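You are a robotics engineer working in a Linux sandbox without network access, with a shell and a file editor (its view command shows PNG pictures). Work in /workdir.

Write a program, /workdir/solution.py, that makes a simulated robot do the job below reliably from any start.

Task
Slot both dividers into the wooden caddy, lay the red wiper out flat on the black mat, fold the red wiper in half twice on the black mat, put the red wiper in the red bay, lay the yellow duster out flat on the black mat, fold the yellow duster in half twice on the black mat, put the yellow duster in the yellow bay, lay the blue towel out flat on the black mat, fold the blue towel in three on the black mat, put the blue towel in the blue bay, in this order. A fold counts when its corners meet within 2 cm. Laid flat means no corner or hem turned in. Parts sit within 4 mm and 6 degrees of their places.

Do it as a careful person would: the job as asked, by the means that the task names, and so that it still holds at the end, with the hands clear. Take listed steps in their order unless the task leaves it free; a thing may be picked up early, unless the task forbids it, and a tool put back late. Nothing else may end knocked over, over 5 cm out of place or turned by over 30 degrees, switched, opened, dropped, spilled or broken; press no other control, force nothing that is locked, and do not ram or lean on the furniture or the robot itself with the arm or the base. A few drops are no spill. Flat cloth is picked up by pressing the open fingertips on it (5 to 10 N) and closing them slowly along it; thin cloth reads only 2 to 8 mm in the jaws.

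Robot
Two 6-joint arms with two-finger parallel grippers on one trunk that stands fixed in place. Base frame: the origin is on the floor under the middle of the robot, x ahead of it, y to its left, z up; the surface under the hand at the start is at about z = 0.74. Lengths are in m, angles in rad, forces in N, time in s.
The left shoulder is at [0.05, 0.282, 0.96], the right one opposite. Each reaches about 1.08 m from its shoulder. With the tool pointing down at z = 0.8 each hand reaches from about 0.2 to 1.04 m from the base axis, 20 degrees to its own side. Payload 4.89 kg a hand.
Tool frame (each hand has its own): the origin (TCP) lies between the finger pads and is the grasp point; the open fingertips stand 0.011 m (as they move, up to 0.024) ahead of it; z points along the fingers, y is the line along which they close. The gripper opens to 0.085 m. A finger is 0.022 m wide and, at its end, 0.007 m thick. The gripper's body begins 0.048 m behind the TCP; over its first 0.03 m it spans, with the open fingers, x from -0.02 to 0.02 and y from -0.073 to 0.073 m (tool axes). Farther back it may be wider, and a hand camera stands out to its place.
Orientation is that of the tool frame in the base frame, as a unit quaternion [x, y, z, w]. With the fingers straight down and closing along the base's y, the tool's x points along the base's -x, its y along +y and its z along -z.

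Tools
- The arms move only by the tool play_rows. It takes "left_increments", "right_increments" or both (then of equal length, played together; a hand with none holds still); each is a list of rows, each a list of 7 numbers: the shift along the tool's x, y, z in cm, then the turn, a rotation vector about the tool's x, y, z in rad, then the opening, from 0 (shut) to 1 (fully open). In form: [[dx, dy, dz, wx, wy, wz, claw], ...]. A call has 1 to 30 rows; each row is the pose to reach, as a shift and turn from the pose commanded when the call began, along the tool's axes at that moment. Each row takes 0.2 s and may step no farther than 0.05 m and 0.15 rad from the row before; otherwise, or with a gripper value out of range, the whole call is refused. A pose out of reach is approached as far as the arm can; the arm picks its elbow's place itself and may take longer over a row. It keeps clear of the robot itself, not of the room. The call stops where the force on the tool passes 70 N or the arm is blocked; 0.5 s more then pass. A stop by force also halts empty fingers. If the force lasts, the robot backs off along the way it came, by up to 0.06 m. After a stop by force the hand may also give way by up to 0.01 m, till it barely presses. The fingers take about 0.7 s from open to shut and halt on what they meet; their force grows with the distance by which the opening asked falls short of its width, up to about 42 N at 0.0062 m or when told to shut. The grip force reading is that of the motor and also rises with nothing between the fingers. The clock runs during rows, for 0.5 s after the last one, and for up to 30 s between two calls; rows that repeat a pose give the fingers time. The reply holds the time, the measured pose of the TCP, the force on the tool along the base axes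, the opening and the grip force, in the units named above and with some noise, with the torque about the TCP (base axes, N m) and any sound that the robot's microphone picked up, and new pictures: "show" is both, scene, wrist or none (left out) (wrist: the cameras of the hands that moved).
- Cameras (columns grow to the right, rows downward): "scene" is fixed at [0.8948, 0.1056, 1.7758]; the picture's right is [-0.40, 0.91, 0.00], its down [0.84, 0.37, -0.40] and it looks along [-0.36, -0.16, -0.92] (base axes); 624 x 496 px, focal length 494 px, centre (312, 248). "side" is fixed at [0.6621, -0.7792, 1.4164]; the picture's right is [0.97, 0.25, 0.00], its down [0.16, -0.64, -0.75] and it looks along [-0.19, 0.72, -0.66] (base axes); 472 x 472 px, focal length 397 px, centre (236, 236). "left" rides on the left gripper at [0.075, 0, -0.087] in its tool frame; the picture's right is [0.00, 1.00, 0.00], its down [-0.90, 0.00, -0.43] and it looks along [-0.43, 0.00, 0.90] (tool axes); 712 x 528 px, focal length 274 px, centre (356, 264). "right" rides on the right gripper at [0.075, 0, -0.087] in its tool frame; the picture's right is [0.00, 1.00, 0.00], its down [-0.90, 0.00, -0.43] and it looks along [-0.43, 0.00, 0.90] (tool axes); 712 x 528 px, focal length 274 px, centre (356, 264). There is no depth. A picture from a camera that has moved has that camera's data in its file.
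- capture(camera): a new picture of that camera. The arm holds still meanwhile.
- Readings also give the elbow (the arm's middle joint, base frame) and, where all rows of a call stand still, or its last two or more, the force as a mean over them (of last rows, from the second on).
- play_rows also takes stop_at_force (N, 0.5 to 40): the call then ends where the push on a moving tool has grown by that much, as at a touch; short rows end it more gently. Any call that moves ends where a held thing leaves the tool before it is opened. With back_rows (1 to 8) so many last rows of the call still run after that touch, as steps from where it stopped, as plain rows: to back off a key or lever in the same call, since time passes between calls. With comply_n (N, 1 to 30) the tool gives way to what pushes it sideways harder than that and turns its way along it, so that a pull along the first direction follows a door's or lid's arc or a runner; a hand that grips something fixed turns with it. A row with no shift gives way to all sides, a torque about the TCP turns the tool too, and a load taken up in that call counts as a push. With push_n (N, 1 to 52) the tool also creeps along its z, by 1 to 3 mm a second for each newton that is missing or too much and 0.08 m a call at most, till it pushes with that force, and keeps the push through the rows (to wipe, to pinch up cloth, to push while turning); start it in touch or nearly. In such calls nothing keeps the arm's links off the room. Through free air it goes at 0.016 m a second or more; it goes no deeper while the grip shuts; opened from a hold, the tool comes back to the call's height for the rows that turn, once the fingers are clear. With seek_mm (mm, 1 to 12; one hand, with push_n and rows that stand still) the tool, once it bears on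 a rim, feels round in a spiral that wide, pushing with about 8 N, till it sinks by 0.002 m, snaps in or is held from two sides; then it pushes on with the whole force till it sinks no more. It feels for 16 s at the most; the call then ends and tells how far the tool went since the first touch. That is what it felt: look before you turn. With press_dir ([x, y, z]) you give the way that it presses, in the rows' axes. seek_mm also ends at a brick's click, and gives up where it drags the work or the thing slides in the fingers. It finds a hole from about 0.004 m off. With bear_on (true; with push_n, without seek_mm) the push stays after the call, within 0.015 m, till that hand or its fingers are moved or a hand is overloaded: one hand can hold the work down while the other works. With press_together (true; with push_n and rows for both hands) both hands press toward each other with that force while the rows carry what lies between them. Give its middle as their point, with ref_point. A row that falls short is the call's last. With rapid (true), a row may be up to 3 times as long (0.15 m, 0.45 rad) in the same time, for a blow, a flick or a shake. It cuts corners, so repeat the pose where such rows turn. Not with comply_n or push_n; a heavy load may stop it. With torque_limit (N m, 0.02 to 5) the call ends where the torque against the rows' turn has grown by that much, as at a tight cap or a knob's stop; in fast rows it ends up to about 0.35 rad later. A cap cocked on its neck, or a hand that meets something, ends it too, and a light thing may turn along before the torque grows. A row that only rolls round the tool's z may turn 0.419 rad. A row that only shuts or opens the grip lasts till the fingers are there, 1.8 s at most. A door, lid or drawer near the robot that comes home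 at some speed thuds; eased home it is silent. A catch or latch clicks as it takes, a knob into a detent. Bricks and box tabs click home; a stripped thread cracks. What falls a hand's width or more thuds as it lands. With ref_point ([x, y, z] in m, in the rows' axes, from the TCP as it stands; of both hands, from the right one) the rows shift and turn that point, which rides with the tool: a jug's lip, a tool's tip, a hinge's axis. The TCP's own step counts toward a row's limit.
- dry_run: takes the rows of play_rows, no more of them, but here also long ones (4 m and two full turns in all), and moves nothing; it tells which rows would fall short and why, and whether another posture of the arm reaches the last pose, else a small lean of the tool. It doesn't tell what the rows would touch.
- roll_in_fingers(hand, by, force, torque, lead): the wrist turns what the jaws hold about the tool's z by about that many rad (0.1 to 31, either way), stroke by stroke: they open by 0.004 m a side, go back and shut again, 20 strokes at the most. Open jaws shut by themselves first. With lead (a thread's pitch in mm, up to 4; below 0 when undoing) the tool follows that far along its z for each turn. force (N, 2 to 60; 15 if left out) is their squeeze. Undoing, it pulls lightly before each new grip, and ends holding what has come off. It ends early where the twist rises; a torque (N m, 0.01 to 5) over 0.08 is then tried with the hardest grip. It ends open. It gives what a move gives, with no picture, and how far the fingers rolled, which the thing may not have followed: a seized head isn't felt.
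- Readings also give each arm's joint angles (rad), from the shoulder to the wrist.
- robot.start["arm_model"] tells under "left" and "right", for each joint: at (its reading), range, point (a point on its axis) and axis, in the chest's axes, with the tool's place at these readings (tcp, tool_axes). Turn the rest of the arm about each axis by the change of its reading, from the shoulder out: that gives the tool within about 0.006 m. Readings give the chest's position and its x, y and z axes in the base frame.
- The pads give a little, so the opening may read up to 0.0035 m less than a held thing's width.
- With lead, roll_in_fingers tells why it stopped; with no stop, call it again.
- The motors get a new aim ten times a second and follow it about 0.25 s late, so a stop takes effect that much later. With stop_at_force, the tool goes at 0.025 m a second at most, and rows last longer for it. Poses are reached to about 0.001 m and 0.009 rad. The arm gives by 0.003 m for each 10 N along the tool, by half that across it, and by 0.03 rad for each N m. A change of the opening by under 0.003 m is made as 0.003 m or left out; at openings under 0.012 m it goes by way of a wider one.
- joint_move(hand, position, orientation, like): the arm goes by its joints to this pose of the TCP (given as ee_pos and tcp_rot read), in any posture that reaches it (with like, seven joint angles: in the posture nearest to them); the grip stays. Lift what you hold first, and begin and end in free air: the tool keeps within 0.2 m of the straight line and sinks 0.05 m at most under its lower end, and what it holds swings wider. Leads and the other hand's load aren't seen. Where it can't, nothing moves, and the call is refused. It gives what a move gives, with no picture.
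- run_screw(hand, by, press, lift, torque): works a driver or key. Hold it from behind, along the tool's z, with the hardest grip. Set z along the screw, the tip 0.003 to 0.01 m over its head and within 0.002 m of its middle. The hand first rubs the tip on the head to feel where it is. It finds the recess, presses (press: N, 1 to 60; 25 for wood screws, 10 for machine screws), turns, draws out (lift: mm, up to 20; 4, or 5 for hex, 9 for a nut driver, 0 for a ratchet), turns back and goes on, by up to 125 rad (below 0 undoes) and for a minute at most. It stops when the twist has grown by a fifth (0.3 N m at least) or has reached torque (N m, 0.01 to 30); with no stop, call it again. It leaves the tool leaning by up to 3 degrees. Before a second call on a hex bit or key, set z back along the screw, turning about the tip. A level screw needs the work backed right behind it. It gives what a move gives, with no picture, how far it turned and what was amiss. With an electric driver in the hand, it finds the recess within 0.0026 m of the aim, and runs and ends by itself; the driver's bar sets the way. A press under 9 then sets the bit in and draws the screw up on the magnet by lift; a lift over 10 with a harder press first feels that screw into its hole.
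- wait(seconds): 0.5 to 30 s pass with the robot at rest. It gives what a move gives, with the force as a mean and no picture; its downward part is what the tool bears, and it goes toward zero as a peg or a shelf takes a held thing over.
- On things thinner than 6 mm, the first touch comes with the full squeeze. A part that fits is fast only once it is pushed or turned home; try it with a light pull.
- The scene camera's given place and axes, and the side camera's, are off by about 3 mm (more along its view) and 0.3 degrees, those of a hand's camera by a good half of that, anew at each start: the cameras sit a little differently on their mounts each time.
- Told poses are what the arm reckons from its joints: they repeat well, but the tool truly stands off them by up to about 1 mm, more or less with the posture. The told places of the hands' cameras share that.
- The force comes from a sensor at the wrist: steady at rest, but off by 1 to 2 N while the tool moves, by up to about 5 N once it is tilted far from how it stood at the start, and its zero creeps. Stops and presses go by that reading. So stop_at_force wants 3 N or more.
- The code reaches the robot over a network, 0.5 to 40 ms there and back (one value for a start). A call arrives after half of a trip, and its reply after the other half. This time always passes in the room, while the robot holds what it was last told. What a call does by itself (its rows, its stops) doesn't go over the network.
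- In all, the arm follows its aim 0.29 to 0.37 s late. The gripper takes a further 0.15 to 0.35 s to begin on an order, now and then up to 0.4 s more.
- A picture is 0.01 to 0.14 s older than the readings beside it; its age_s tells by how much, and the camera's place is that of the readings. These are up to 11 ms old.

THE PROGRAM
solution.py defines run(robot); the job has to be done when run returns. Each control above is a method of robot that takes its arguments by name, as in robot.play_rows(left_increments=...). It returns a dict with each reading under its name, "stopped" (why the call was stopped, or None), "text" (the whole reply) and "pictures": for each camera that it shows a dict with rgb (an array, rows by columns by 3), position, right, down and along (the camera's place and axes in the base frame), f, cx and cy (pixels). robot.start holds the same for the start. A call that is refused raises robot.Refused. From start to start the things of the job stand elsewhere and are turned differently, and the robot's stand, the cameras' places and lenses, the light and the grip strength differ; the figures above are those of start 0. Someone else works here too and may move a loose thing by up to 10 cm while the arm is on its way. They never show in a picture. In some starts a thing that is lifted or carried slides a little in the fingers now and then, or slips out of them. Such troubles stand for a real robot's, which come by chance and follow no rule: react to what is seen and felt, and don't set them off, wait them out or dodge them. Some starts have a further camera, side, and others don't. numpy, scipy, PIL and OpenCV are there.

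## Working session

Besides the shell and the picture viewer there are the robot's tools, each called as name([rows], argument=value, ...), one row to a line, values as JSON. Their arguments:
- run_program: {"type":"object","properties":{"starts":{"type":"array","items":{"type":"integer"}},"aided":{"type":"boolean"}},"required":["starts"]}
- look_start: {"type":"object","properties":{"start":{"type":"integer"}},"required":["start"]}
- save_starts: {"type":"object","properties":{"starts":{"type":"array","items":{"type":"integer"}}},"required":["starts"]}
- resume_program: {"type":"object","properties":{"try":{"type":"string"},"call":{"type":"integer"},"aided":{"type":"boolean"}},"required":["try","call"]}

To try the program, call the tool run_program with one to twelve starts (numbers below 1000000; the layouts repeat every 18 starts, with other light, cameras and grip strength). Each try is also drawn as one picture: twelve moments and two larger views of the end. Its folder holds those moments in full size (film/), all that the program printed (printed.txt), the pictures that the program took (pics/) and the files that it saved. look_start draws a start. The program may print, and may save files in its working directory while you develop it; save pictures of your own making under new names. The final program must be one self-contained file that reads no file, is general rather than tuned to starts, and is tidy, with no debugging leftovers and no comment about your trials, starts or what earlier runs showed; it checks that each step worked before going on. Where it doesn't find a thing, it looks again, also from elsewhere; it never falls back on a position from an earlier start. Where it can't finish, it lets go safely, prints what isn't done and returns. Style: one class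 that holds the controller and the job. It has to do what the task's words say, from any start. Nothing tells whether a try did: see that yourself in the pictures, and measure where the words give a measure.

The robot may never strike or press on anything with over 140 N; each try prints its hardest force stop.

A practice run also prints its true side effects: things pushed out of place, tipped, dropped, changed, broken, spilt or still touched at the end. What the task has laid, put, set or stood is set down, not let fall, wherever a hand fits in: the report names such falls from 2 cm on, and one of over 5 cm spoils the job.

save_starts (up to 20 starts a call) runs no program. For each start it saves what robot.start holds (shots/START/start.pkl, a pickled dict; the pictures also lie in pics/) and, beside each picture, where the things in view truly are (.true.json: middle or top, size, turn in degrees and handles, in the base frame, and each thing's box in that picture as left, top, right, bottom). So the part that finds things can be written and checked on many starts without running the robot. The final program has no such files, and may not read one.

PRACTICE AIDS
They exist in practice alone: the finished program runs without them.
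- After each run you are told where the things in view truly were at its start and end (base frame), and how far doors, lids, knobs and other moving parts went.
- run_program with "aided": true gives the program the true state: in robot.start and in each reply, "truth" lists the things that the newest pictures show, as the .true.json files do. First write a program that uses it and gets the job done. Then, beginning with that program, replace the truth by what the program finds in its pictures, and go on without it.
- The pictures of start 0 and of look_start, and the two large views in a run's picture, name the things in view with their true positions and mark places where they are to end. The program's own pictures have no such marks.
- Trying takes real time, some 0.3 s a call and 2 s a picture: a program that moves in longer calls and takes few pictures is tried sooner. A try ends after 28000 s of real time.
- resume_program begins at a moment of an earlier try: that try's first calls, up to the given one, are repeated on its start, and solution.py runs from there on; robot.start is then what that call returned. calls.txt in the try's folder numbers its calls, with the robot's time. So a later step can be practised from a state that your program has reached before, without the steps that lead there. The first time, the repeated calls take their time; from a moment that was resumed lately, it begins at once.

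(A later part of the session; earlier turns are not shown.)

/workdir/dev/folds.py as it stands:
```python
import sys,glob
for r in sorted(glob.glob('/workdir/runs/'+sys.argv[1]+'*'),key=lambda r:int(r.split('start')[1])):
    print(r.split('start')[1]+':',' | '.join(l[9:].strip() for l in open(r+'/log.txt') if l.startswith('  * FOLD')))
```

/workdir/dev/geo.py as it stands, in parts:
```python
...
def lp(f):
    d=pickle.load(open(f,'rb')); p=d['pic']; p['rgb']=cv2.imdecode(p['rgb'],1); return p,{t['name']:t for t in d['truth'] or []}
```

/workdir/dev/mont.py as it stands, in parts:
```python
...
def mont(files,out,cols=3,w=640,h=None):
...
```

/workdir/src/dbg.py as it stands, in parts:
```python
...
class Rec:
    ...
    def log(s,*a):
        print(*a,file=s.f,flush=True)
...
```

```bash
cd /workdir && cat src/p6.py src/dbg.py src/build.py src/e30.py src/e33.py; cat dev/last.sh
```

```text
    # ------------------------------------------------------------------ folding and stowing
    # A fold is made by pinching up its crease with both hands and laying the hanging flaps down together.

    def facing(self, quad, heading):
        """A quad's corners, anticlockwise, such that its first side is the one that faces that heading."""
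        outward = [self.unit(quad[i] + quad[(i + 1) % 4] - 2 * quad.mean(0)) @ self.toward(heading) for i in range(4)]
        return np.roll(quad, -int(np.argmax(outward)), 0)

    def crease_grips(self, quad, share, inset):
        """Grips for both hands on the line that lies a share of the way in from a quad's first side."""
        ends = [quad[i] + share * (quad[3 - i] - quad[i]) for i in (0, 1)]
        out = -self.left_of(self.unit(ends[1] - ends[0]))
        right, left = sorted(ends, key=lambda end: end[1] + 0.2 * end[0])
        line = self.unit(left - right)
        pitch = float(np.clip((0.16 - self.distance(left, right) + 2 * inset) * 4.2, 0, 0.42))
        grips = {}
        for hand, end in zip(HANDS, (left, right)):
            point = end - SIDE[hand] * line * inset
            grips[hand] = dict(point=point, out=out, pitch=-pitch, yaw=self.unwound(hand, point, self.heading(-SIDE[hand] * line)))
        return grips

    def let_go(self, grips, gap=0.024):
        """Open toward the crease, so that it falls forward and the layers behind it stay put."""
        self.spy('down')  #D
        self.play({hand: [(self.pos[hand] + self.at(grip["out"] * wide / 2, 0), self.rot[hand], wide)
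                          for wide in np.linspace(0, gap, 4)[1:]] for hand, grip in grips.items()})
        self.rise(grips)

    def stretch(self, first, second, amount):
        """Press on two points of the cloth and draw them apart."""
        right, left = sorted((first, second), key=lambda point: point[1] + 0.2 * point[0])
        line = self.unit(left - right)
        grips = {hand: dict(point=point, pitch=0.0, yaw=self.unwound(hand, point, self.heading(-SIDE[hand] * line)))
                 for hand, point in zip(HANDS, (left, right))}
        self.approach(grips, 0.013)
        self.play({hand: [(self.pos[hand] + self.at(SIDE[hand] * line * amount * f / 2, 0), self.rot[hand], 0.013)
                          for f in (0, 0, 0, 0, 0, 0.25, 0.5, 0.75, 1, 1, 0.9)] for hand in HANDS}, push_n=4)
        self.rise()

    def square_up(self, colour, outline):
        """Smooth the cloth along its diagonals until they are of one length."""
        quad = self.fit_quad(outline)
        for _ in range(3):
            lengths = np.linalg.norm(quad[:2] - quad[2:], axis=1)
            if np.ptp(lengths) < 0.007:
                break
            ends = quad[lengths.argmin()::2]
            self.stretch(*(end + self.unit(quad.mean(0) - end) * 0.03 for end in ends), 0.6 * np.ptp(lengths) + 0.005)
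            quad = self.fit_quad(self.look_at_cloth(colour))
        return quad

    def lay_over(self, grips, drop, layers, lay):
        way = self.toward(lay)
        end = self.mat[:2] + way * (drop / 2 - 0.015)
        grips = self.lift(grips, end - way * 0.19, drop + 0.03, np.pi / 2 + self.wrap(lay, np.pi))
        self.spy('air', way)  #D
        path = ((0.19, drop - 0.005), (0.13, drop - 0.025), (0.08, 0.07), (0.03, 0.028), (0, 0.003 + 0.003 * layers))
        grips = self.carry(grips, [(end - way * back, 0, height) for back, height in path], step=0.025)
        self.last = {hand: dict(grip, out=way) for hand, grip in grips.items()}
        self.let_go(self.last)

    def fold_in_half(self, quad, layers, lay):
        """Fold a quad's first side onto the opposite one; the crease ends up facing the heading lay."""
        grips = self.crease_grips(quad, 0.5, 0.03 if layers == 1 else 0.02)
        if not self.pinch(grips, self.fgap, layers):
            self.put_back(grips)
            return False
        self.lay_over(grips, (self.distance(quad[0], quad[3]) + self.distance(quad[1], quad[2])) / 4, layers, lay)
        return True

    def fold_in_three(self, quad):
        """Pinch up the line a third of the way in from a quad's first side and lay it on the opposite side."""
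        grips = self.crease_grips(quad, 1 / 3, 0.03)
        if not self.pinch(grips):
            self.put_back(grips)
            return False
        start, end = self.middle(grips), quad[2:].mean(0)
        way, third = self.unit(end - start), self.distance(start, end) / 2
        self.spy('pinched', way)  #D
        path = [((start + end) / 2 - way * (third - 0.01) * np.cos(angle), 0, 0.008 + (third - 0.025) * np.sin(angle))
                for angle in np.linspace(0, np.pi, 9)[2:]]
        grips = self.carry(grips, path, step=0.02)
        self.let_go({hand: dict(grip, out=way) for hand, grip in grips.items()})
        return True

    def stow_packet(self, quad, colour):
        """Take a twice folded cloth by its crease, the quad's first side, and draw it over the rim into its bay."""
        length = self.distance(quad[0], quad[3])
        grips = self.regrip(quad)
        if not grips:
            return False
        rim = self.placed(self.caddy, np.add(PATCHES[colour][:2], (0.09, 0)))
        way = -self.toward(self.caddy[2])
        self.carry(grips, [(quad.mean(0), 0, length), (quad.mean(0), 0, length + 0.07)])
        grips = self.carry(grips, [(rim - way * 0.03, self.wrap(self.heading(way) - self.heading(grips["left"]["out"])), height)
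                                   for height in (length + 0.07, length + 0.015)], beat=SWING)
        self.spy('air', way)  #D
        path = ((0.03, length - 0.005), (0.1, 0.06), (0.13, 0.03), (0.14, 0.011))
        self.let_go(self.carry(grips, [(rim + way * past, 0, height) for past, height in path], step=0.025), 0.022)
        return True

    def stow_strip(self, quad, colour):
        """Take a cloth that is folded in three by one end, the quad's first side, and draw it along its bay."""
        length = self.distance(quad[0], quad[3])
        out = self.unit(quad[:2].mean(0) - quad.mean(0))
        grip = dict(point=quad[:2].mean(0) - out * 0.03, out=out)
        bay, way = self.placed(self.caddy, PATCHES[colour]), -self.toward(self.caddy[2])
        turn = self.wrap(self.heading(way) - self.heading(out))
        _, yaw, pitch = self.stances("right", grip, bay, turn)[0]
        grips = {"right": dict(grip, yaw=yaw, pitch=pitch)}
        self.move({"left": [self.aside("left")]}, **BRISK)
        if not self.pinch(grips, layers=3):
            self.put_back(grips)
            return False
        self.carry(grips, [(quad.mean(0), 0, height) for height in (length - 0.04, length + 0.07)])
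        grips = self.carry(grips, [(bay - way * 0.16, turn, height) for height in (length + 0.07, length)], beat=SWING)
        self.spy('air', way)  #D
        path = ((-0.08, length - 0.05), (0.11, 0.03), (0.125, 0.012), (0.125, 0.008))
        self.release(self.carry(grips, [(bay + way * along, 0, height) for along, height in path], step=0.03), 0.04)
        return True


import pickle, time, traceback
NAMES={'red':'red wiper','yellow':'yellow duster','blue':'blue towel'}
class Rec:
    def __init__(s, r):
        s.r=r; s.start=r.start; s.Refused=r.Refused; s.f=open('log.txt','w'); s.n=0; s.T={}; s.take(r.start); s.clock=r.start.get('clock',0)
    def take(s,rep):
        for x in rep.get('truth') or []: s.T[x['name']]=x
    def log(s,*a):
        print(*a,file=s.f,flush=True)
    def __getattr__(s,name):
        def call(**kw):
            try: rep=getattr(s.r,name)(**kw)
            except Exception as e:
                s.log('REFUSED',name,e); raise
            s.n+=1; s.take(rep); s.clock=rep.get('clock',s.clock)
            o={k:v for k,v in kw.items() if 'incre' not in k}
            line=f"#{s.n} {s.clock:.1f} {name if name!='play_rows' else ''}{o if o else ''}"
            for h in ('left','right'):
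                if (h+'_increments' in kw or name=='wait' or kw.get('hand')==h) and h+'_ee_pos' in rep:
                    line+=f" | {h[0].upper()} {rep[h+'_ee_pos']} F{rep[h+'_wrist_force']} o{rep[h+'_opening']*1000:.1f}".replace(', ',',')
            if rep.get('stopped'): line+=' STOP '+str(rep['stopped'])[:110]
            extra=[l for l in rep.get('text','').split('\n') if not l.startswith(('clock','left_','right_','chest','left joints','right joints','stopped in','stops so far'))]
            if extra and name!='capture': line+=' TXT '+' / '.join(extra)[:300]
            s.log(line)
            for c,p in (rep.get('pictures') or {}).items():
                q=dict(p); q['rgb']=cv2.imencode('.png',p['rgb'])[1]
                pickle.dump({'pic':q,'truth':rep.get('truth')},open(f'c{s.n:03d}_{c}.pkl','wb'))
            return rep
        return call
class Dbg(CaddyJob):
    tag=''
    def note(s,*a):
        s.robot.log('  *',*[np.round(x,4).tolist() if isinstance(x,(np.ndarray,float)) else x for x in a])
    def px(s,p): return tuple(int(round(x)) for x in ((np.array(p[:2])-s.view[1])*1000)[::-1])
    def draw(s,c,colour):
        im=np.ascontiguousarray(s.view[0][...,::-1]*255).astype(np.uint8); t=s.robot.T.get(NAMES[colour]); tag=s.tag; s.tag=''
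        if c is not None:
            for p in c[::3]: cv2.circle(im,s.px(p),0,(255,255,255))
            for k in s.corners(c):
                if k['doubt']<4: cv2.putText(im,f"{k['doubt']:.1f}",s.px(k['point']-s.unit(sum(k['sides']))*0.02-[0,0.015]),0,0.6,(0,255,0),2,cv2.LINE_AA)
            tag+=f' A{s.area(c)*1e4:.0f}'
        if t:
            for i,p in enumerate(t['own_corners']):
                cv2.circle(im,s.px(p),3,(255,255,0),-1); cv2.putText(im,str(i),s.px(p),0,0.6,(255,255,0),2,cv2.LINE_AA)
            tag+=f" {t['lies_open']*100:.0f}%"
            s.note('truth',colour,t['lies_open'],t['top_z'],t['own_corners'])
        s.note('SEE',colour,tag)
        cv2.putText(im,f"{s.robot.n}{tag}",(5,40),0,0.65,(0,255,255),2,cv2.LINE_AA)
        s.im=im; s.imname=f'v{s.robot.n:03d}.jpg'; cv2.imwrite(s.imname,im)
    def mark(s,text,grips):
        for g in grips:
            for w in(1,-1):
                f=g['point']+w*0.024*g['out']; n=s.left_of(g['out'])*0.011; cv2.line(s.im,s.px(f-n),s.px(f+n),(255,0,255),4)
        cv2.putText(s.im,text,(115,540),0,1.2,(255,0,255),3); cv2.imwrite(s.imname,s.im); s.note('ACT',text)
    def hung(s,view,pic,colour,top,across,found):
        s.colour=colour
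        im=np.ascontiguousarray(view.transpose(1,0,2)[::-1,::-1,::-1]*255).astype(np.uint8); P=lambda q:(int(round(210-q[0]*1000)),int(round(-q[1]*1000)))
        for c in found[:1]:
            for q in c[::4]: cv2.circle(im,P(q),0,(0,0,0))
        t=s.robot.T.get(NAMES[colour]); u=s.unit((top-pic['position'])[:2])
        for i,p in enumerate(t['own_corners'] if t else []):
            d=np.array(p)-pic['position']; q=pic['position']+d*((top-pic['position'])[:2]@u)/(d[:2]@u)-top
            c=(255,255,0) if (np.array(p)-top)[:2]@u<0 else (255,0,255); cv2.circle(im,P((q@across,q[2])),2,c,-1); cv2.putText(im,str(i),P((q@across,q[2])),0,0.5,c,1,cv2.LINE_AA)
        if t: s.note('HANG',top,s.yaw(s.rot['left']),s.yaw(s.rot['right']),t['own_corners'])
        if s.tag: s.note('SEE',colour,s.tag)
        im=im[90:400,105:315].copy(); cv2.putText(im,f'{s.robot.n}{s.tag}',(2,14),0,0.5,(0,255,0),1,cv2.LINE_AA); s.tag=''
        s.imname=f'h{s.robot.n:03d}.jpg'; cv2.imwrite(s.imname,im)
    def aimed(s,hand,p,target):
        if 'seen' in target:
            f,q=target['seen']; im=cv2.imread(f); cv2.circle(im,(int(105-q[0]*1000),int(-90-q[1]*1000)),10,(0,200,0),2); cv2.imwrite(f,im)
        s.note('ACT',('Sh' if 'seen' in target else 'Lo')+f"{np.linalg.norm(target['point'])*1000:.0f}")
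        if not s.robot.T: return
        pic=s.picture(hand); T=np.array(s.robot.T[NAMES[s.colour]]['own_corners']); i=np.linalg.norm(T-p,axis=1).argmin()
        s.note('RES',i,np.round(s.spin(-s.yaw(s.rot[hand])).apply(T[i]-p)*1000).astype(int))
        im=pic['rgb'][...,::-1].copy(); cv2.circle(im,tuple(s.project(pic,p).astype(int).tolist()),6,(0,255,0),2)
        for q in T: cv2.circle(im,tuple(np.clip(s.project(pic,q),-99,999).astype(int).tolist()),3,(255,255,0),-1)
        cv2.imwrite(f'h{s.robot.n:03d}.jpg',im[::-1,::-1][60:460,206:506])
    way=np.array([-1.,0])
    def offs(s):
        t=s.robot.T[NAMES[s.colour]]; T=np.array(t['own_corners']); D=np.linalg.norm(T[:,None]-T[None],axis=2)*1000; air=t['top_z']>0.84
        Q=np.c_[-T[:,2] if air else T[:,:2]@-s.way,T[:,:2]@s.left_of(-s.way)]*1000; f=lambda v:'%d,%d'%tuple(np.round(v))
        if s.colour=='blue' or D.max()<150: txt=' '.join(f(q-Q.mean(0)) for q in Q)+('' if s.colour=='blue' or air else f' ={D.max():.0f}')
        else: txt=' '.join(f'{i}{j}:'+f(Q[i]-Q[j]) for i,j in (((0,1),(3,2)) if D[0,1]<D[0,3] else ((0,3),(1,2))))
        return txt+('' if air else f" h{(t['top_z']-0.744)*1000:.0f}")
    def spy(s,tag,way=None):
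        if way is not None: s.way=way
        if not s.robot.T: return
        for cam in ('left','right','scene'):
            s.robot.T.pop(NAMES[s.colour],0); s.picture(cam)
            if NAMES[s.colour] in s.robot.T: return s.note('FOLD',tag,s.offs())
    def see(s,tag,where=None,hand='left'):
        s.picture('scene'); w=np.array(s.robot.T[NAMES[s.colour]]['centre']) if where is None else where
        s.move({hand:[(s.at(w[:2]+[0.05,0],TABLE+0.18),s.down(0,0.15),JAW)]*3,OTHER[hand]:[s.aside(OTHER[hand])]},**BRISK)
        pic=s.picture(hand); c=s.at(w,s.mat[2]+0.003); im=np.ascontiguousarray(s.top_view(pic,c,0.165,0.0005)[...,::-1]*255).astype(np.uint8)
        for i,p in enumerate(s.robot.T[NAMES[s.colour]]['own_corners']):
            q=tuple(int(x) for x in ((p[:2]-c[:2]+0.165)*2000)[::-1]); cv2.circle(im,q,3,(255,255,0),-1)
        s.note('FOLD',tag+s.tag,s.offs()); s.tag=''; cv2.putText(im,s.offs(),(5,650),0,1,(0,255,255),2,cv2.LINE_AA); cv2.imwrite(f'f{s.robot.n:03d}.jpg',im)
        if where is None: return s.fit_quad(s.cloth_outline(pic,s.colour,w))
    def snap(s):
        if not s.robot.T: return
        pic=s.picture('scene'); u,v=s.project(pic,(s.pos['left']+s.pos['right'])/2-UP*0.1).astype(int)
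        cv2.imwrite(f'h{s.robot.n:03d}.jpg',cv2.getRectSubPix(pic['rgb'][...,::-1].copy(),(260,260),(int(u),int(v))))
STARTS=[[0.5426, 0.2492, 1.0047], [0.5435, 0.1382, 1.0821], [0.6012, 0.3192, 1.0434], [0.5409, 0.1473, 1.0404], [0.5166, 0.2174, 1.0913], [0.6286, 0.2641, 1.0818], [0.6659, 0.305, 1.0062], [0.5519, 0.0977, 1.0902], [0.6188, 0.2939, 1.0737], [0.5923, 0.3202, 1.0646], [0.6824, 0.3433, 1.0726], [0.5719, 0.2745, 1.0612], [0.5277, 0.1916, 1.0394], [0.5976, 0.3557, 0.9914], [0.5326, 0.1744, 1.0662], [0.5139, 0.2244, 1.0403], [0.658, 0.2508, 1.086], [0.598, 0.4542, 1.0277]]
def startno(robot): return int(np.argmin(np.linalg.norm(np.array(STARTS)-robot.start['left_ee_pos'],axis=1)))
def resumed(robot,E):
    r=Rec(robot); s=E(r); s.picture('left'); s.picture('scene'); s.mat=np.array(r.T['black mat']['top']); s.caddy=np.r_[r.T['wooden caddy']['centre'][:2],0]
    s.colour=min((c for c in NAMES if NAMES[c] in r.T),key=lambda c:s.distance(r.T[NAMES[c]]['centre'],s.mat)); return r,s
def shot(s,tag,*cams):
    for cam in cams:
        pic=s.picture(cam); im=pic['rgb'][...,::-1].copy()
        if cam in HANDS: im=im[40:440,156:556].copy()
        else:
            u,v=s.project(pic,np.array(s.robot.T[NAMES[s.colour]]['centre'])); im=cv2.resize(cv2.getRectSubPix(im,(160,160),(float(u),float(v))),(400,400),interpolation=cv2.INTER_CUBIC)
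        cv2.putText(im,tag+s.tag+' '+s.offs(),(3,390),0,0.5,(0,255,0),1,cv2.LINE_AA); cv2.imwrite(f'f{s.robot.n:03d}.jpg',im)
    s.note('FOLD',tag+s.tag,s.offs()); s.tag=''
Dbg.shot=shot
import sys,glob
parts=''.join(open(f).read() for f in sorted(glob.glob('/workdir/src/p[0-8].py')))
if len(sys.argv)>1:
    out=parts+open('/workdir/src/dbg.py').read()+open('/workdir/src/'+sys.argv[1]).read()
else:
    out=''.join(l for l in (parts+open('/workdir/src/p9.py').read()).splitlines(True) if not l.rstrip().endswith('#D'))
compile(out,'solution.py','exec')
open(sys.argv[2] if len(sys.argv)>2 else '/workdir/solution.py','w').write(out)
class E(Dbg):
    def regrip(s,quad):
        if s.hover:
            s.move({h:[s.hold_at(h,g,z,0.034) for z in (0.07,0.02,0.006)]+[(None,None,0.0)] for h,g in s.last.items()})
            s.move({h:[s.pos[h]+UP*0.02] for h in HANDS},may_slip=True); s.tag+=' hov'+'/'.join(f'{s.opening(h)*1000:.1f}' for h in HANDS)
            if all(s.holds(h) for h in HANDS): return s.last
            s.put_back(s.last)
        grips=s.crease_grips(quad,0.004/s.distance(quad[0],quad[3]),0.026)
        if s.pinch(grips,0.04,4): return grips
        s.put_back(grips)
def run(robot):
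    k=startno(robot); r=Rec(robot); s=E(r)
    s.colour=colour=['red','yellow','red','blue'][k%4] if k not in (6,10) else 'yellow'
    s.fgap=[0.034,0.042,0.05][k%3]; s.hover=k%2==0; s.note('FOLD',colour,s.fgap)
    try:
        s.find_mat()
        for name in SLOTS:
            s.find_caddy(); s.gauge_caddy()
            s.slot_divider(name); s.look_from('right',s.caddy,1.0); t=r.T[name+' divider']; s.note('RES',np.round(np.subtract(t['centre'],r.T['wooden caddy']['centre'])*1000).astype(int),int(r.clock))
        o=s.lay_flat(colour,np.array(r.T[NAMES[colour]]['centre'])[:2],7); s.note('RES',int(r.clock))
        assert o is not None
        q=s.square_up(colour,o)
        if colour=='blue':
            q=s.facing(q,0.0)
            if s.distance(q[0],q[1])>s.distance(q[0],q[3]): q=s.facing(q,np.pi/2)
            assert s.fold_in_three(q); q=s.see('f3')
            q=min((s.facing(q,a) for a in (np.pi,-np.pi/2)),key=lambda q:s.distance(q[0],q[1]))
            assert s.stow_strip(q,colour)
        else:
            assert s.fold_in_half(s.facing(q,np.pi),1,1.25*np.pi); q=s.see('f1')
            assert s.fold_in_half(s.facing(q,0.75*np.pi),2,np.pi); q=s.see('f2')
            assert s.stow_packet(s.facing(q,np.pi),colour)
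        s.see('bay',s.placed(s.caddy,PATCHES[colour]),'right')
    except Exception: r.log(traceback.format_exc())
class E(Dbg):
    def tpinch(s,grips,layers=1,force=6):
        s.move({h:[s.hold_at(h,g,z-s.retreat(g['gap'])*np.cos(g['pitch']),g['gap']) for z in (0.07,0.015,0.002+0.0012*layers)] for h,g in grips.items()})
        s.play({h:[(s.pos[h]+s.at(g['give'],0)*f,s.rot[h],g['gap']*(1-f)) for f in (0,0,0,0,1,1)] for h,g in grips.items()},push_n=force)
        s.move({h:[s.pos[h]+UP*0.02] for h in grips},may_slip=True)
        s.tag+=' o'+'/'.join(f'{s.opening(h)*1000:.1f}' for h in grips)
    def widths(s,hands,q):
        c=s.at(q.mean(0),s.mat[2]+0.003); views=[s.top_view(s.picture(h),c,0.2) for h in hands]; masks=[s.colour_mask(v,s.colour) for v in views]
        o=s.outlines(np.any(masks,0),c,0.2)[0]; k=s.facing(s.fit_quad(o),s.heading(q[0]+q[1]-q[2]-q[3]))
        im=np.ascontiguousarray(np.where(masks[0][...,None],views[0],views[-1])[...,::-1]*255).astype(np.uint8)
        cv2.polylines(im,[np.int32((k-c[:2]+0.2)[:,::-1]*1000)],True,(255,255,255)); w=np.array([s.distance(k[i],k[3-i]) for i in (0,1)])
        cv2.putText(im,str(np.round(w*1000))+s.tag,(3,390),0,0.6,(0,255,0),1,cv2.LINE_AA); cv2.imwrite(f'f{s.robot.n:03d}.jpg',im); s.note('FOLD','W',w,'slid',np.linalg.norm(k[2:]-q[2:],axis=1),s.offs()); return w
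    def arc(s,grips,high):
        s.move({h:[s.hold_at(h,dict(g,point=(g['from']+g['end'])/2+(g['from']-g['end'])/2*np.cos(f),pitch=g['p1']*min(f/1.5,1)),0.009+high*np.sin(f)) for f in np.radians((30,50,70,90,110,130,150,165,180))] for h,g in grips.items()},step=0.03)
def run(robot):
    r,s=resumed(robot,E)
    try:
        o=s.look_at_cloth(s.colour); q=s.facing(s.fit_quad(o),np.pi); s.way=-s.unit(q[2:].mean(0)-q[:2].mean(0)); grips={}; w=-s.way
        for h,i in zip(HANDS,(0,1)):
            inw=s.unit(q[1-i]-q[i]); give=inw*0.02; p=o[np.linalg.norm(o-q[i]-inw*0.028,axis=1).argmin()]+w*0.01
            grips[h]={'from':p+give,**dict(point=p,give=give,gap=0.04,pitch=0,p1=0,yaw=s.heading(w),end=q[3-i]+inw*0.046-w*0.075,out=-inw)}
        s.tpinch(grips); s.arc(grips,0.075)
        for _ in range(3):
            e=s.widths(HANDS,q)-0.127
            if e.max()<0.003: break
            for g,x in zip(grips.values(),e): g['from']=g['end']; g['end']=g['end']+w*1.8*np.clip(x,-0.02,0.03)
            s.arc(grips,0.025)
        s.shot('held','left'); s.release(grips); s.see('f1')
        s.move({h:[s.hold_at(h,dict(g,point=g['end']+w*x+g['out']*y),z,0.03) for x,y,z in ((-0.035,0,0.06),(-0.035,0,0.005),(0.09,0.025,0.004),(0.09,0.025,0.06))] for h,g in grips.items()},step=0.03)
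        q=s.facing(s.see('plough'),-np.pi/2); w=s.unit(q[2:].mean(0)-q[:2].mean(0)); s.way=-w
        p=q[:2].mean(0)+w*0.016; grips={'left':{'from':p,**dict(point=p,give=0*p,gap=0.045,pitch=0,p1=0.9,yaw=s.heading(w),end=q[2:].mean(0)-w*0.055,out=0*p)}}
        s.tpinch(grips,2); s.arc(grips,0.09); s.shot('held','left','side'); g=dict(grips['left'],pitch=0.9)
        s.move({'left':[s.hold_at('left',dict(g,point=g['end']+w*x),z,0.06) for x,z in ((0,0.009),(0,0.009),(0.08,0.008),(0.08,0.06))]},step=0.02); s.see('f2')
    except Exception: r.log(traceback.format_exc())
cd /workdir; date +%T; R=$(ls runs | grep '^[0-9]' | cut -c1-3 | sort -u | tail -$1); for n in $R; do echo $n $(python3 dev/folds.py $n) $(python3 dev/sum.py $n); done
python3 - "$2" "$3" $R <<'P'
import sys,glob
sys.path.insert(0,'/workdir/dev')
from mont import mont
mont([f for n in sys.argv[3:] for f in sorted(glob.glob(f'/workdir/runs/{n}*/f[0-9]*.jpg'))],'/workdir/dev/m.png',int(sys.argv[1]),int(sys.argv[2]),int(sys.argv[2]))
P
```

```bash
cd /workdir && ls runs | tail -12; ls runs/035*/ runs/037*/; python3 dev/folds.py 035; python3 dev/folds.py 036;python3 dev/folds.py 037; python3 dev/folds.py 038; cat dev/geo.py; cat dev/mont.py; nproc; python3 -c "import mujoco" 
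```

```text
030_start6
030_start7
030_start8
030_start9
031_start5
032_start8
033_start8
034_start5
035_start8
036_start5
037_start8
038_start5
runs/035_start8/:
c001_left.pkl
c002_scene.pkl
c004_left.pkl
c009_left.pkl
c010_right.pkl
c012_left.pkl
c013_right.pkl
c015_left.pkl
c016_right.pkl
c020_scene.pkl
c022_left.pkl
c026_scene.pkl
c028_left.pkl
calls.txt
f009.jpg
f010.jpg
f012.jpg
f013.jpg
f015.jpg
f016.jpg
f022.jpg
f028.jpg
film
film.png
log.txt
pics
printed.txt
solution.py
v004.jpg

runs/037_start8/:
c001_left.pkl
c002_scene.pkl
c004_left.pkl
c009_left.pkl
c010_right.pkl
c011_left.pkl
c015_scene.pkl
c017_left.pkl
c019_scene.pkl
c021_left.pkl
c026_left.pkl
c027_side.pkl
c029_scene.pkl
c031_left.pkl
calls.txt
f010.jpg
f011.jpg
f017.jpg
f021.jpg
f026.jpg
f027.jpg
f031.jpg
film
film.png
log.txt
pics
printed.txt
solution.py
v004.jpg
8: arc o2.0/1.1 01:-93,-34 32:-109,30 | arc 01:-13,-36 32:-12,31 h74 | arc 01:0,-29 32:2,30 h31 | f1 01:3,-20 32:73,13 h23 | str 01:76,-18 32:72,3 h10
5: 
8: W [0.1188, 0.1234] slid [0.007, 0.0101] 01:-82,-39 32:-93,35 h21 | held o2.9/8.8 01:-82,-39 32:-93,35 h21 | f1 01:-81,-15 32:-93,2 h19 | plough 01:-70,1 32:-77,9 h20 | held o4.0 34,23 27,-34 -62,-18 1,29 =105 h45 | f2 10,24 3,-32 -34,-45 22,52 =117 h38
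5: W [0.0862, 0.1114] slid [0.0136, 0.0202] 01:79,-34 32:75,38 h21 | held o2.1/2.3 01:79,-34 32:75,38 h21 | f1 01:75,0 32:76,5 h24 | plough 01:58,-1 32:41,-5 h28 | held o2.3 01:-131,-44 32:-3,-50 h39 | f2 01:-159,-51 32:-7,-39 h45
import pickle,json,sys,cv2,glob,warnings,numpy as np
warnings.simplefilter('ignore')
sys.path.insert(0,'/workdir'); import solution
J=solution.CaddyJob.__new__(solution.CaddyJob); J.note=lambda *a:None
def load(k):
    st=pickle.load(open(f'/workdir/shots/{k}/start.pkl','rb')); T={t['name']:t for f in glob.glob(f'/workdir/shots/{k}/pics/*.true.json') for t in json.load(open(f))['things']}; return st,T
def lp(f):
    d=pickle.load(open(f,'rb')); p=d['pic']; p['rgb']=cv2.imdecode(p['rgb'],1); return p,{t['name']:t for t in d['truth'] or []}
import sys,cv2,numpy as np,glob,os
def mont(files,out,cols=3,w=640,h=None):
    ims=[]
    for f in files:
        im=cv2.imread(f) if isinstance(f,str) else f
        hh=h or int(w*528/712)
        s=min(w/im.shape[1],hh/im.shape[0])
        r=cv2.resize(im,None,fx=s,fy=s,interpolation=cv2.INTER_AREA if s<1 else cv2.INTER_CUBIC)[:hh,:w]
        c=np.zeros((hh,w,3),np.uint8); c[:r.shape[0],:r.shape[1]]=r
        if isinstance(f,str): cv2.putText(c,os.path.basename(f)[:-4],(4,16),0,0.5,(0,255,0),1,cv2.LINE_AA)
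        ims.append(c)
    while len(ims)%cols: ims.append(np.zeros_like(ims[0]))
    cv2.imwrite(out,np.vstack([np.hstack(ims[i:i+cols]) for i in range(0,len(ims),cols)]))
if __name__=='__main__':
    mont(sys.argv[3:],"/workdir/dev/m.png",int(sys.argv[1]),int(sys.argv[2]),int(sys.argv[2]) if sys.argv[3].endswith("jpg") else None)
2
```

```bash
cd /workdir && cat > dev/t1.py <<'E'
import sys; sys.path.insert(0,'/workdir/dev')
from geo import *; from mont import mont
ims=[]
for f in ['035_start8/c009_left','035_start8/c012_left','035_start8/c015_left','035_start8/c022_left','035_start8/c028_left','037_start8/c017_left']:
    p,T=lp('runs/'+f+'.pkl'); im=p['rgb'][...,::-1]; im=np.clip(im.astype(float)*1.3,0,255).astype(np.uint8); ims.append(im[20:480,56:656].copy())
mont(ims,'dev/m.png',3,600,460)
E
python3 dev/t1.py
```

```text
(no output)
```

View /workdir/dev/m.png

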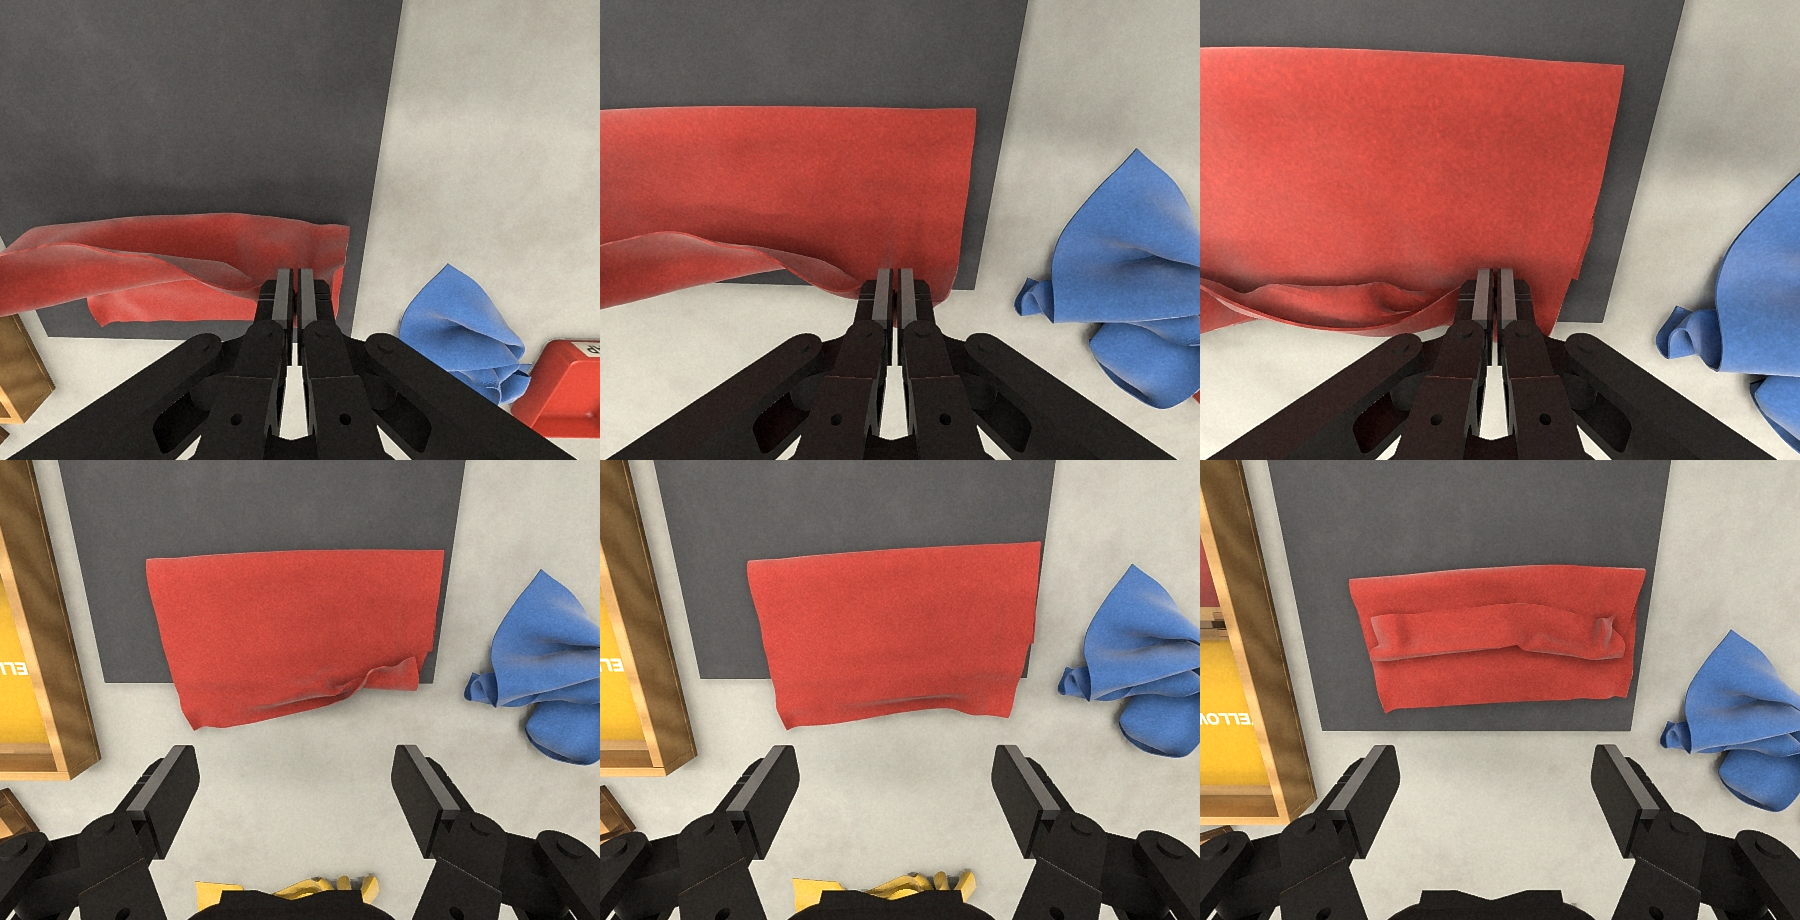

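```bash
cd /workdir && cat > dev/t1.py <<'E'
import sys; sys.path.insert(0,'/workdir/dev')
from geo import *; from mont import mont
ims=[]
for run in sorted(glob.glob('runs/030*')+glob.glob('runs/028*')+glob.glob('runs/026*')):
    L=open(run+'/log.txt').read().split('\n'); n=0
    for l in L:
        if l.startswith('#'): n=int(l[1:].split()[0])
        if 'FOLD air' in l:
            f=glob.glob(f'{run}/c{n:03d}_*.pkl')
            if not f: continue
            p,T=lp(f[0])
            for t in T.values():
                if 'own_corners' in t and t['top_z']>0.84:
                    C=np.array(t['own_corners']); D=np.linalg.norm(C[:,None]-C[None],axis=2)*1000
                    print(run[5:],n,t['name'][:3],np.sort(D[np.triu_indices(4,1)]).round().astype(int),np.round((t['top_z']-C[:,2])*1000).astype(int))
                    if '030' in run: ims.append(p['rgb'][...,::-1][0:400,106:606].copy())
mont(ims[:9],'dev/m.png',3,500,400)
E
python3 dev/t1.py; python3 dev/folds.py 030; python3 dev/folds.py 028
```

```text
030_start11 207 blu [ 41 129 140 207 217 247] [268 197  21 228]
030_start5 132 yel [ 23  62 246 248 249 250] [123 122 101 125]
030_start5 143 yel [12 17 24 32 38 39] [123 130 142 121]
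030_start5 155 yel [12 24 30 36 45 51] [120 125 148 106]
030_start8 187 red [ 28  35 220 226 253 259] [115 123 107 127]
030_start8 198 red [16 20 23 29 32 36] [139 111 121 122]
030_start8 209 red [16 23 29 35 50 64] [125 131  89 105]
0: red 0.034
1: yellow 0.042
2: red 0.05
3: blue 0.034
4: red 0.042
5: yellow 0.05 | air 01:1,0 32:24,4 | down 01:1,-1 32:98,32 h29 | f1 o2.3/2.1 01:1,-1 32:98,29 h27 | air -6,12 1,7 13,-21 -8,3 | down 9,7 13,5 24,-17 -45,5 =73 h34 | f2 o2.7/2.3 8,7 12,4 24,-18 -44,7 =73 h32 | air -5,6 0,5 23,-20 -19,8 | down 2,7 5,6 28,-22 -34,10 =70 h40 | bay o2.3/1.7 2,7 5,6 28,-22 -34,10 =70 h33
6: yellow 0.034
7: blue 0.042
8: red 0.05 | air 01:-8,33 32:20,6 | down 01:-17,33 32:16,9 h19 | f1 o2.4/6.8 01:-18,34 32:16,8 h20 | air 16,2 -12,2 -2,-6 -1,1 | down 19,1 -34,-3 11,-4 4,5 =53 h30 | f2 o4.8/3.3 20,2 -34,-2 11,-4 4,6 =54 h27 | air 12,1 18,-9 -24,7 -8,0 | down 7,5 14,-10 -13,3 -9,2 =34 h41 | bay hov7.3/3.5 7,4 15,-10 -13,3 -8,2 =35 h36
9: yellow 0.034
10: yellow 0.042
11: blue 0.05 | pinched -122,128 -118,-128 123,-123 118,123 h32 | down -44,128 -40,-126 45,-122 39,121 h22 | f3 o2.5/2.5 -44,128 -39,-127 45,-123 38,122 h14 | air 90,-20 18,77 -158,-27 50,-29 | bay o2.5 85,-11 43,76 -181,-29 52,-36 h31
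7: 
```

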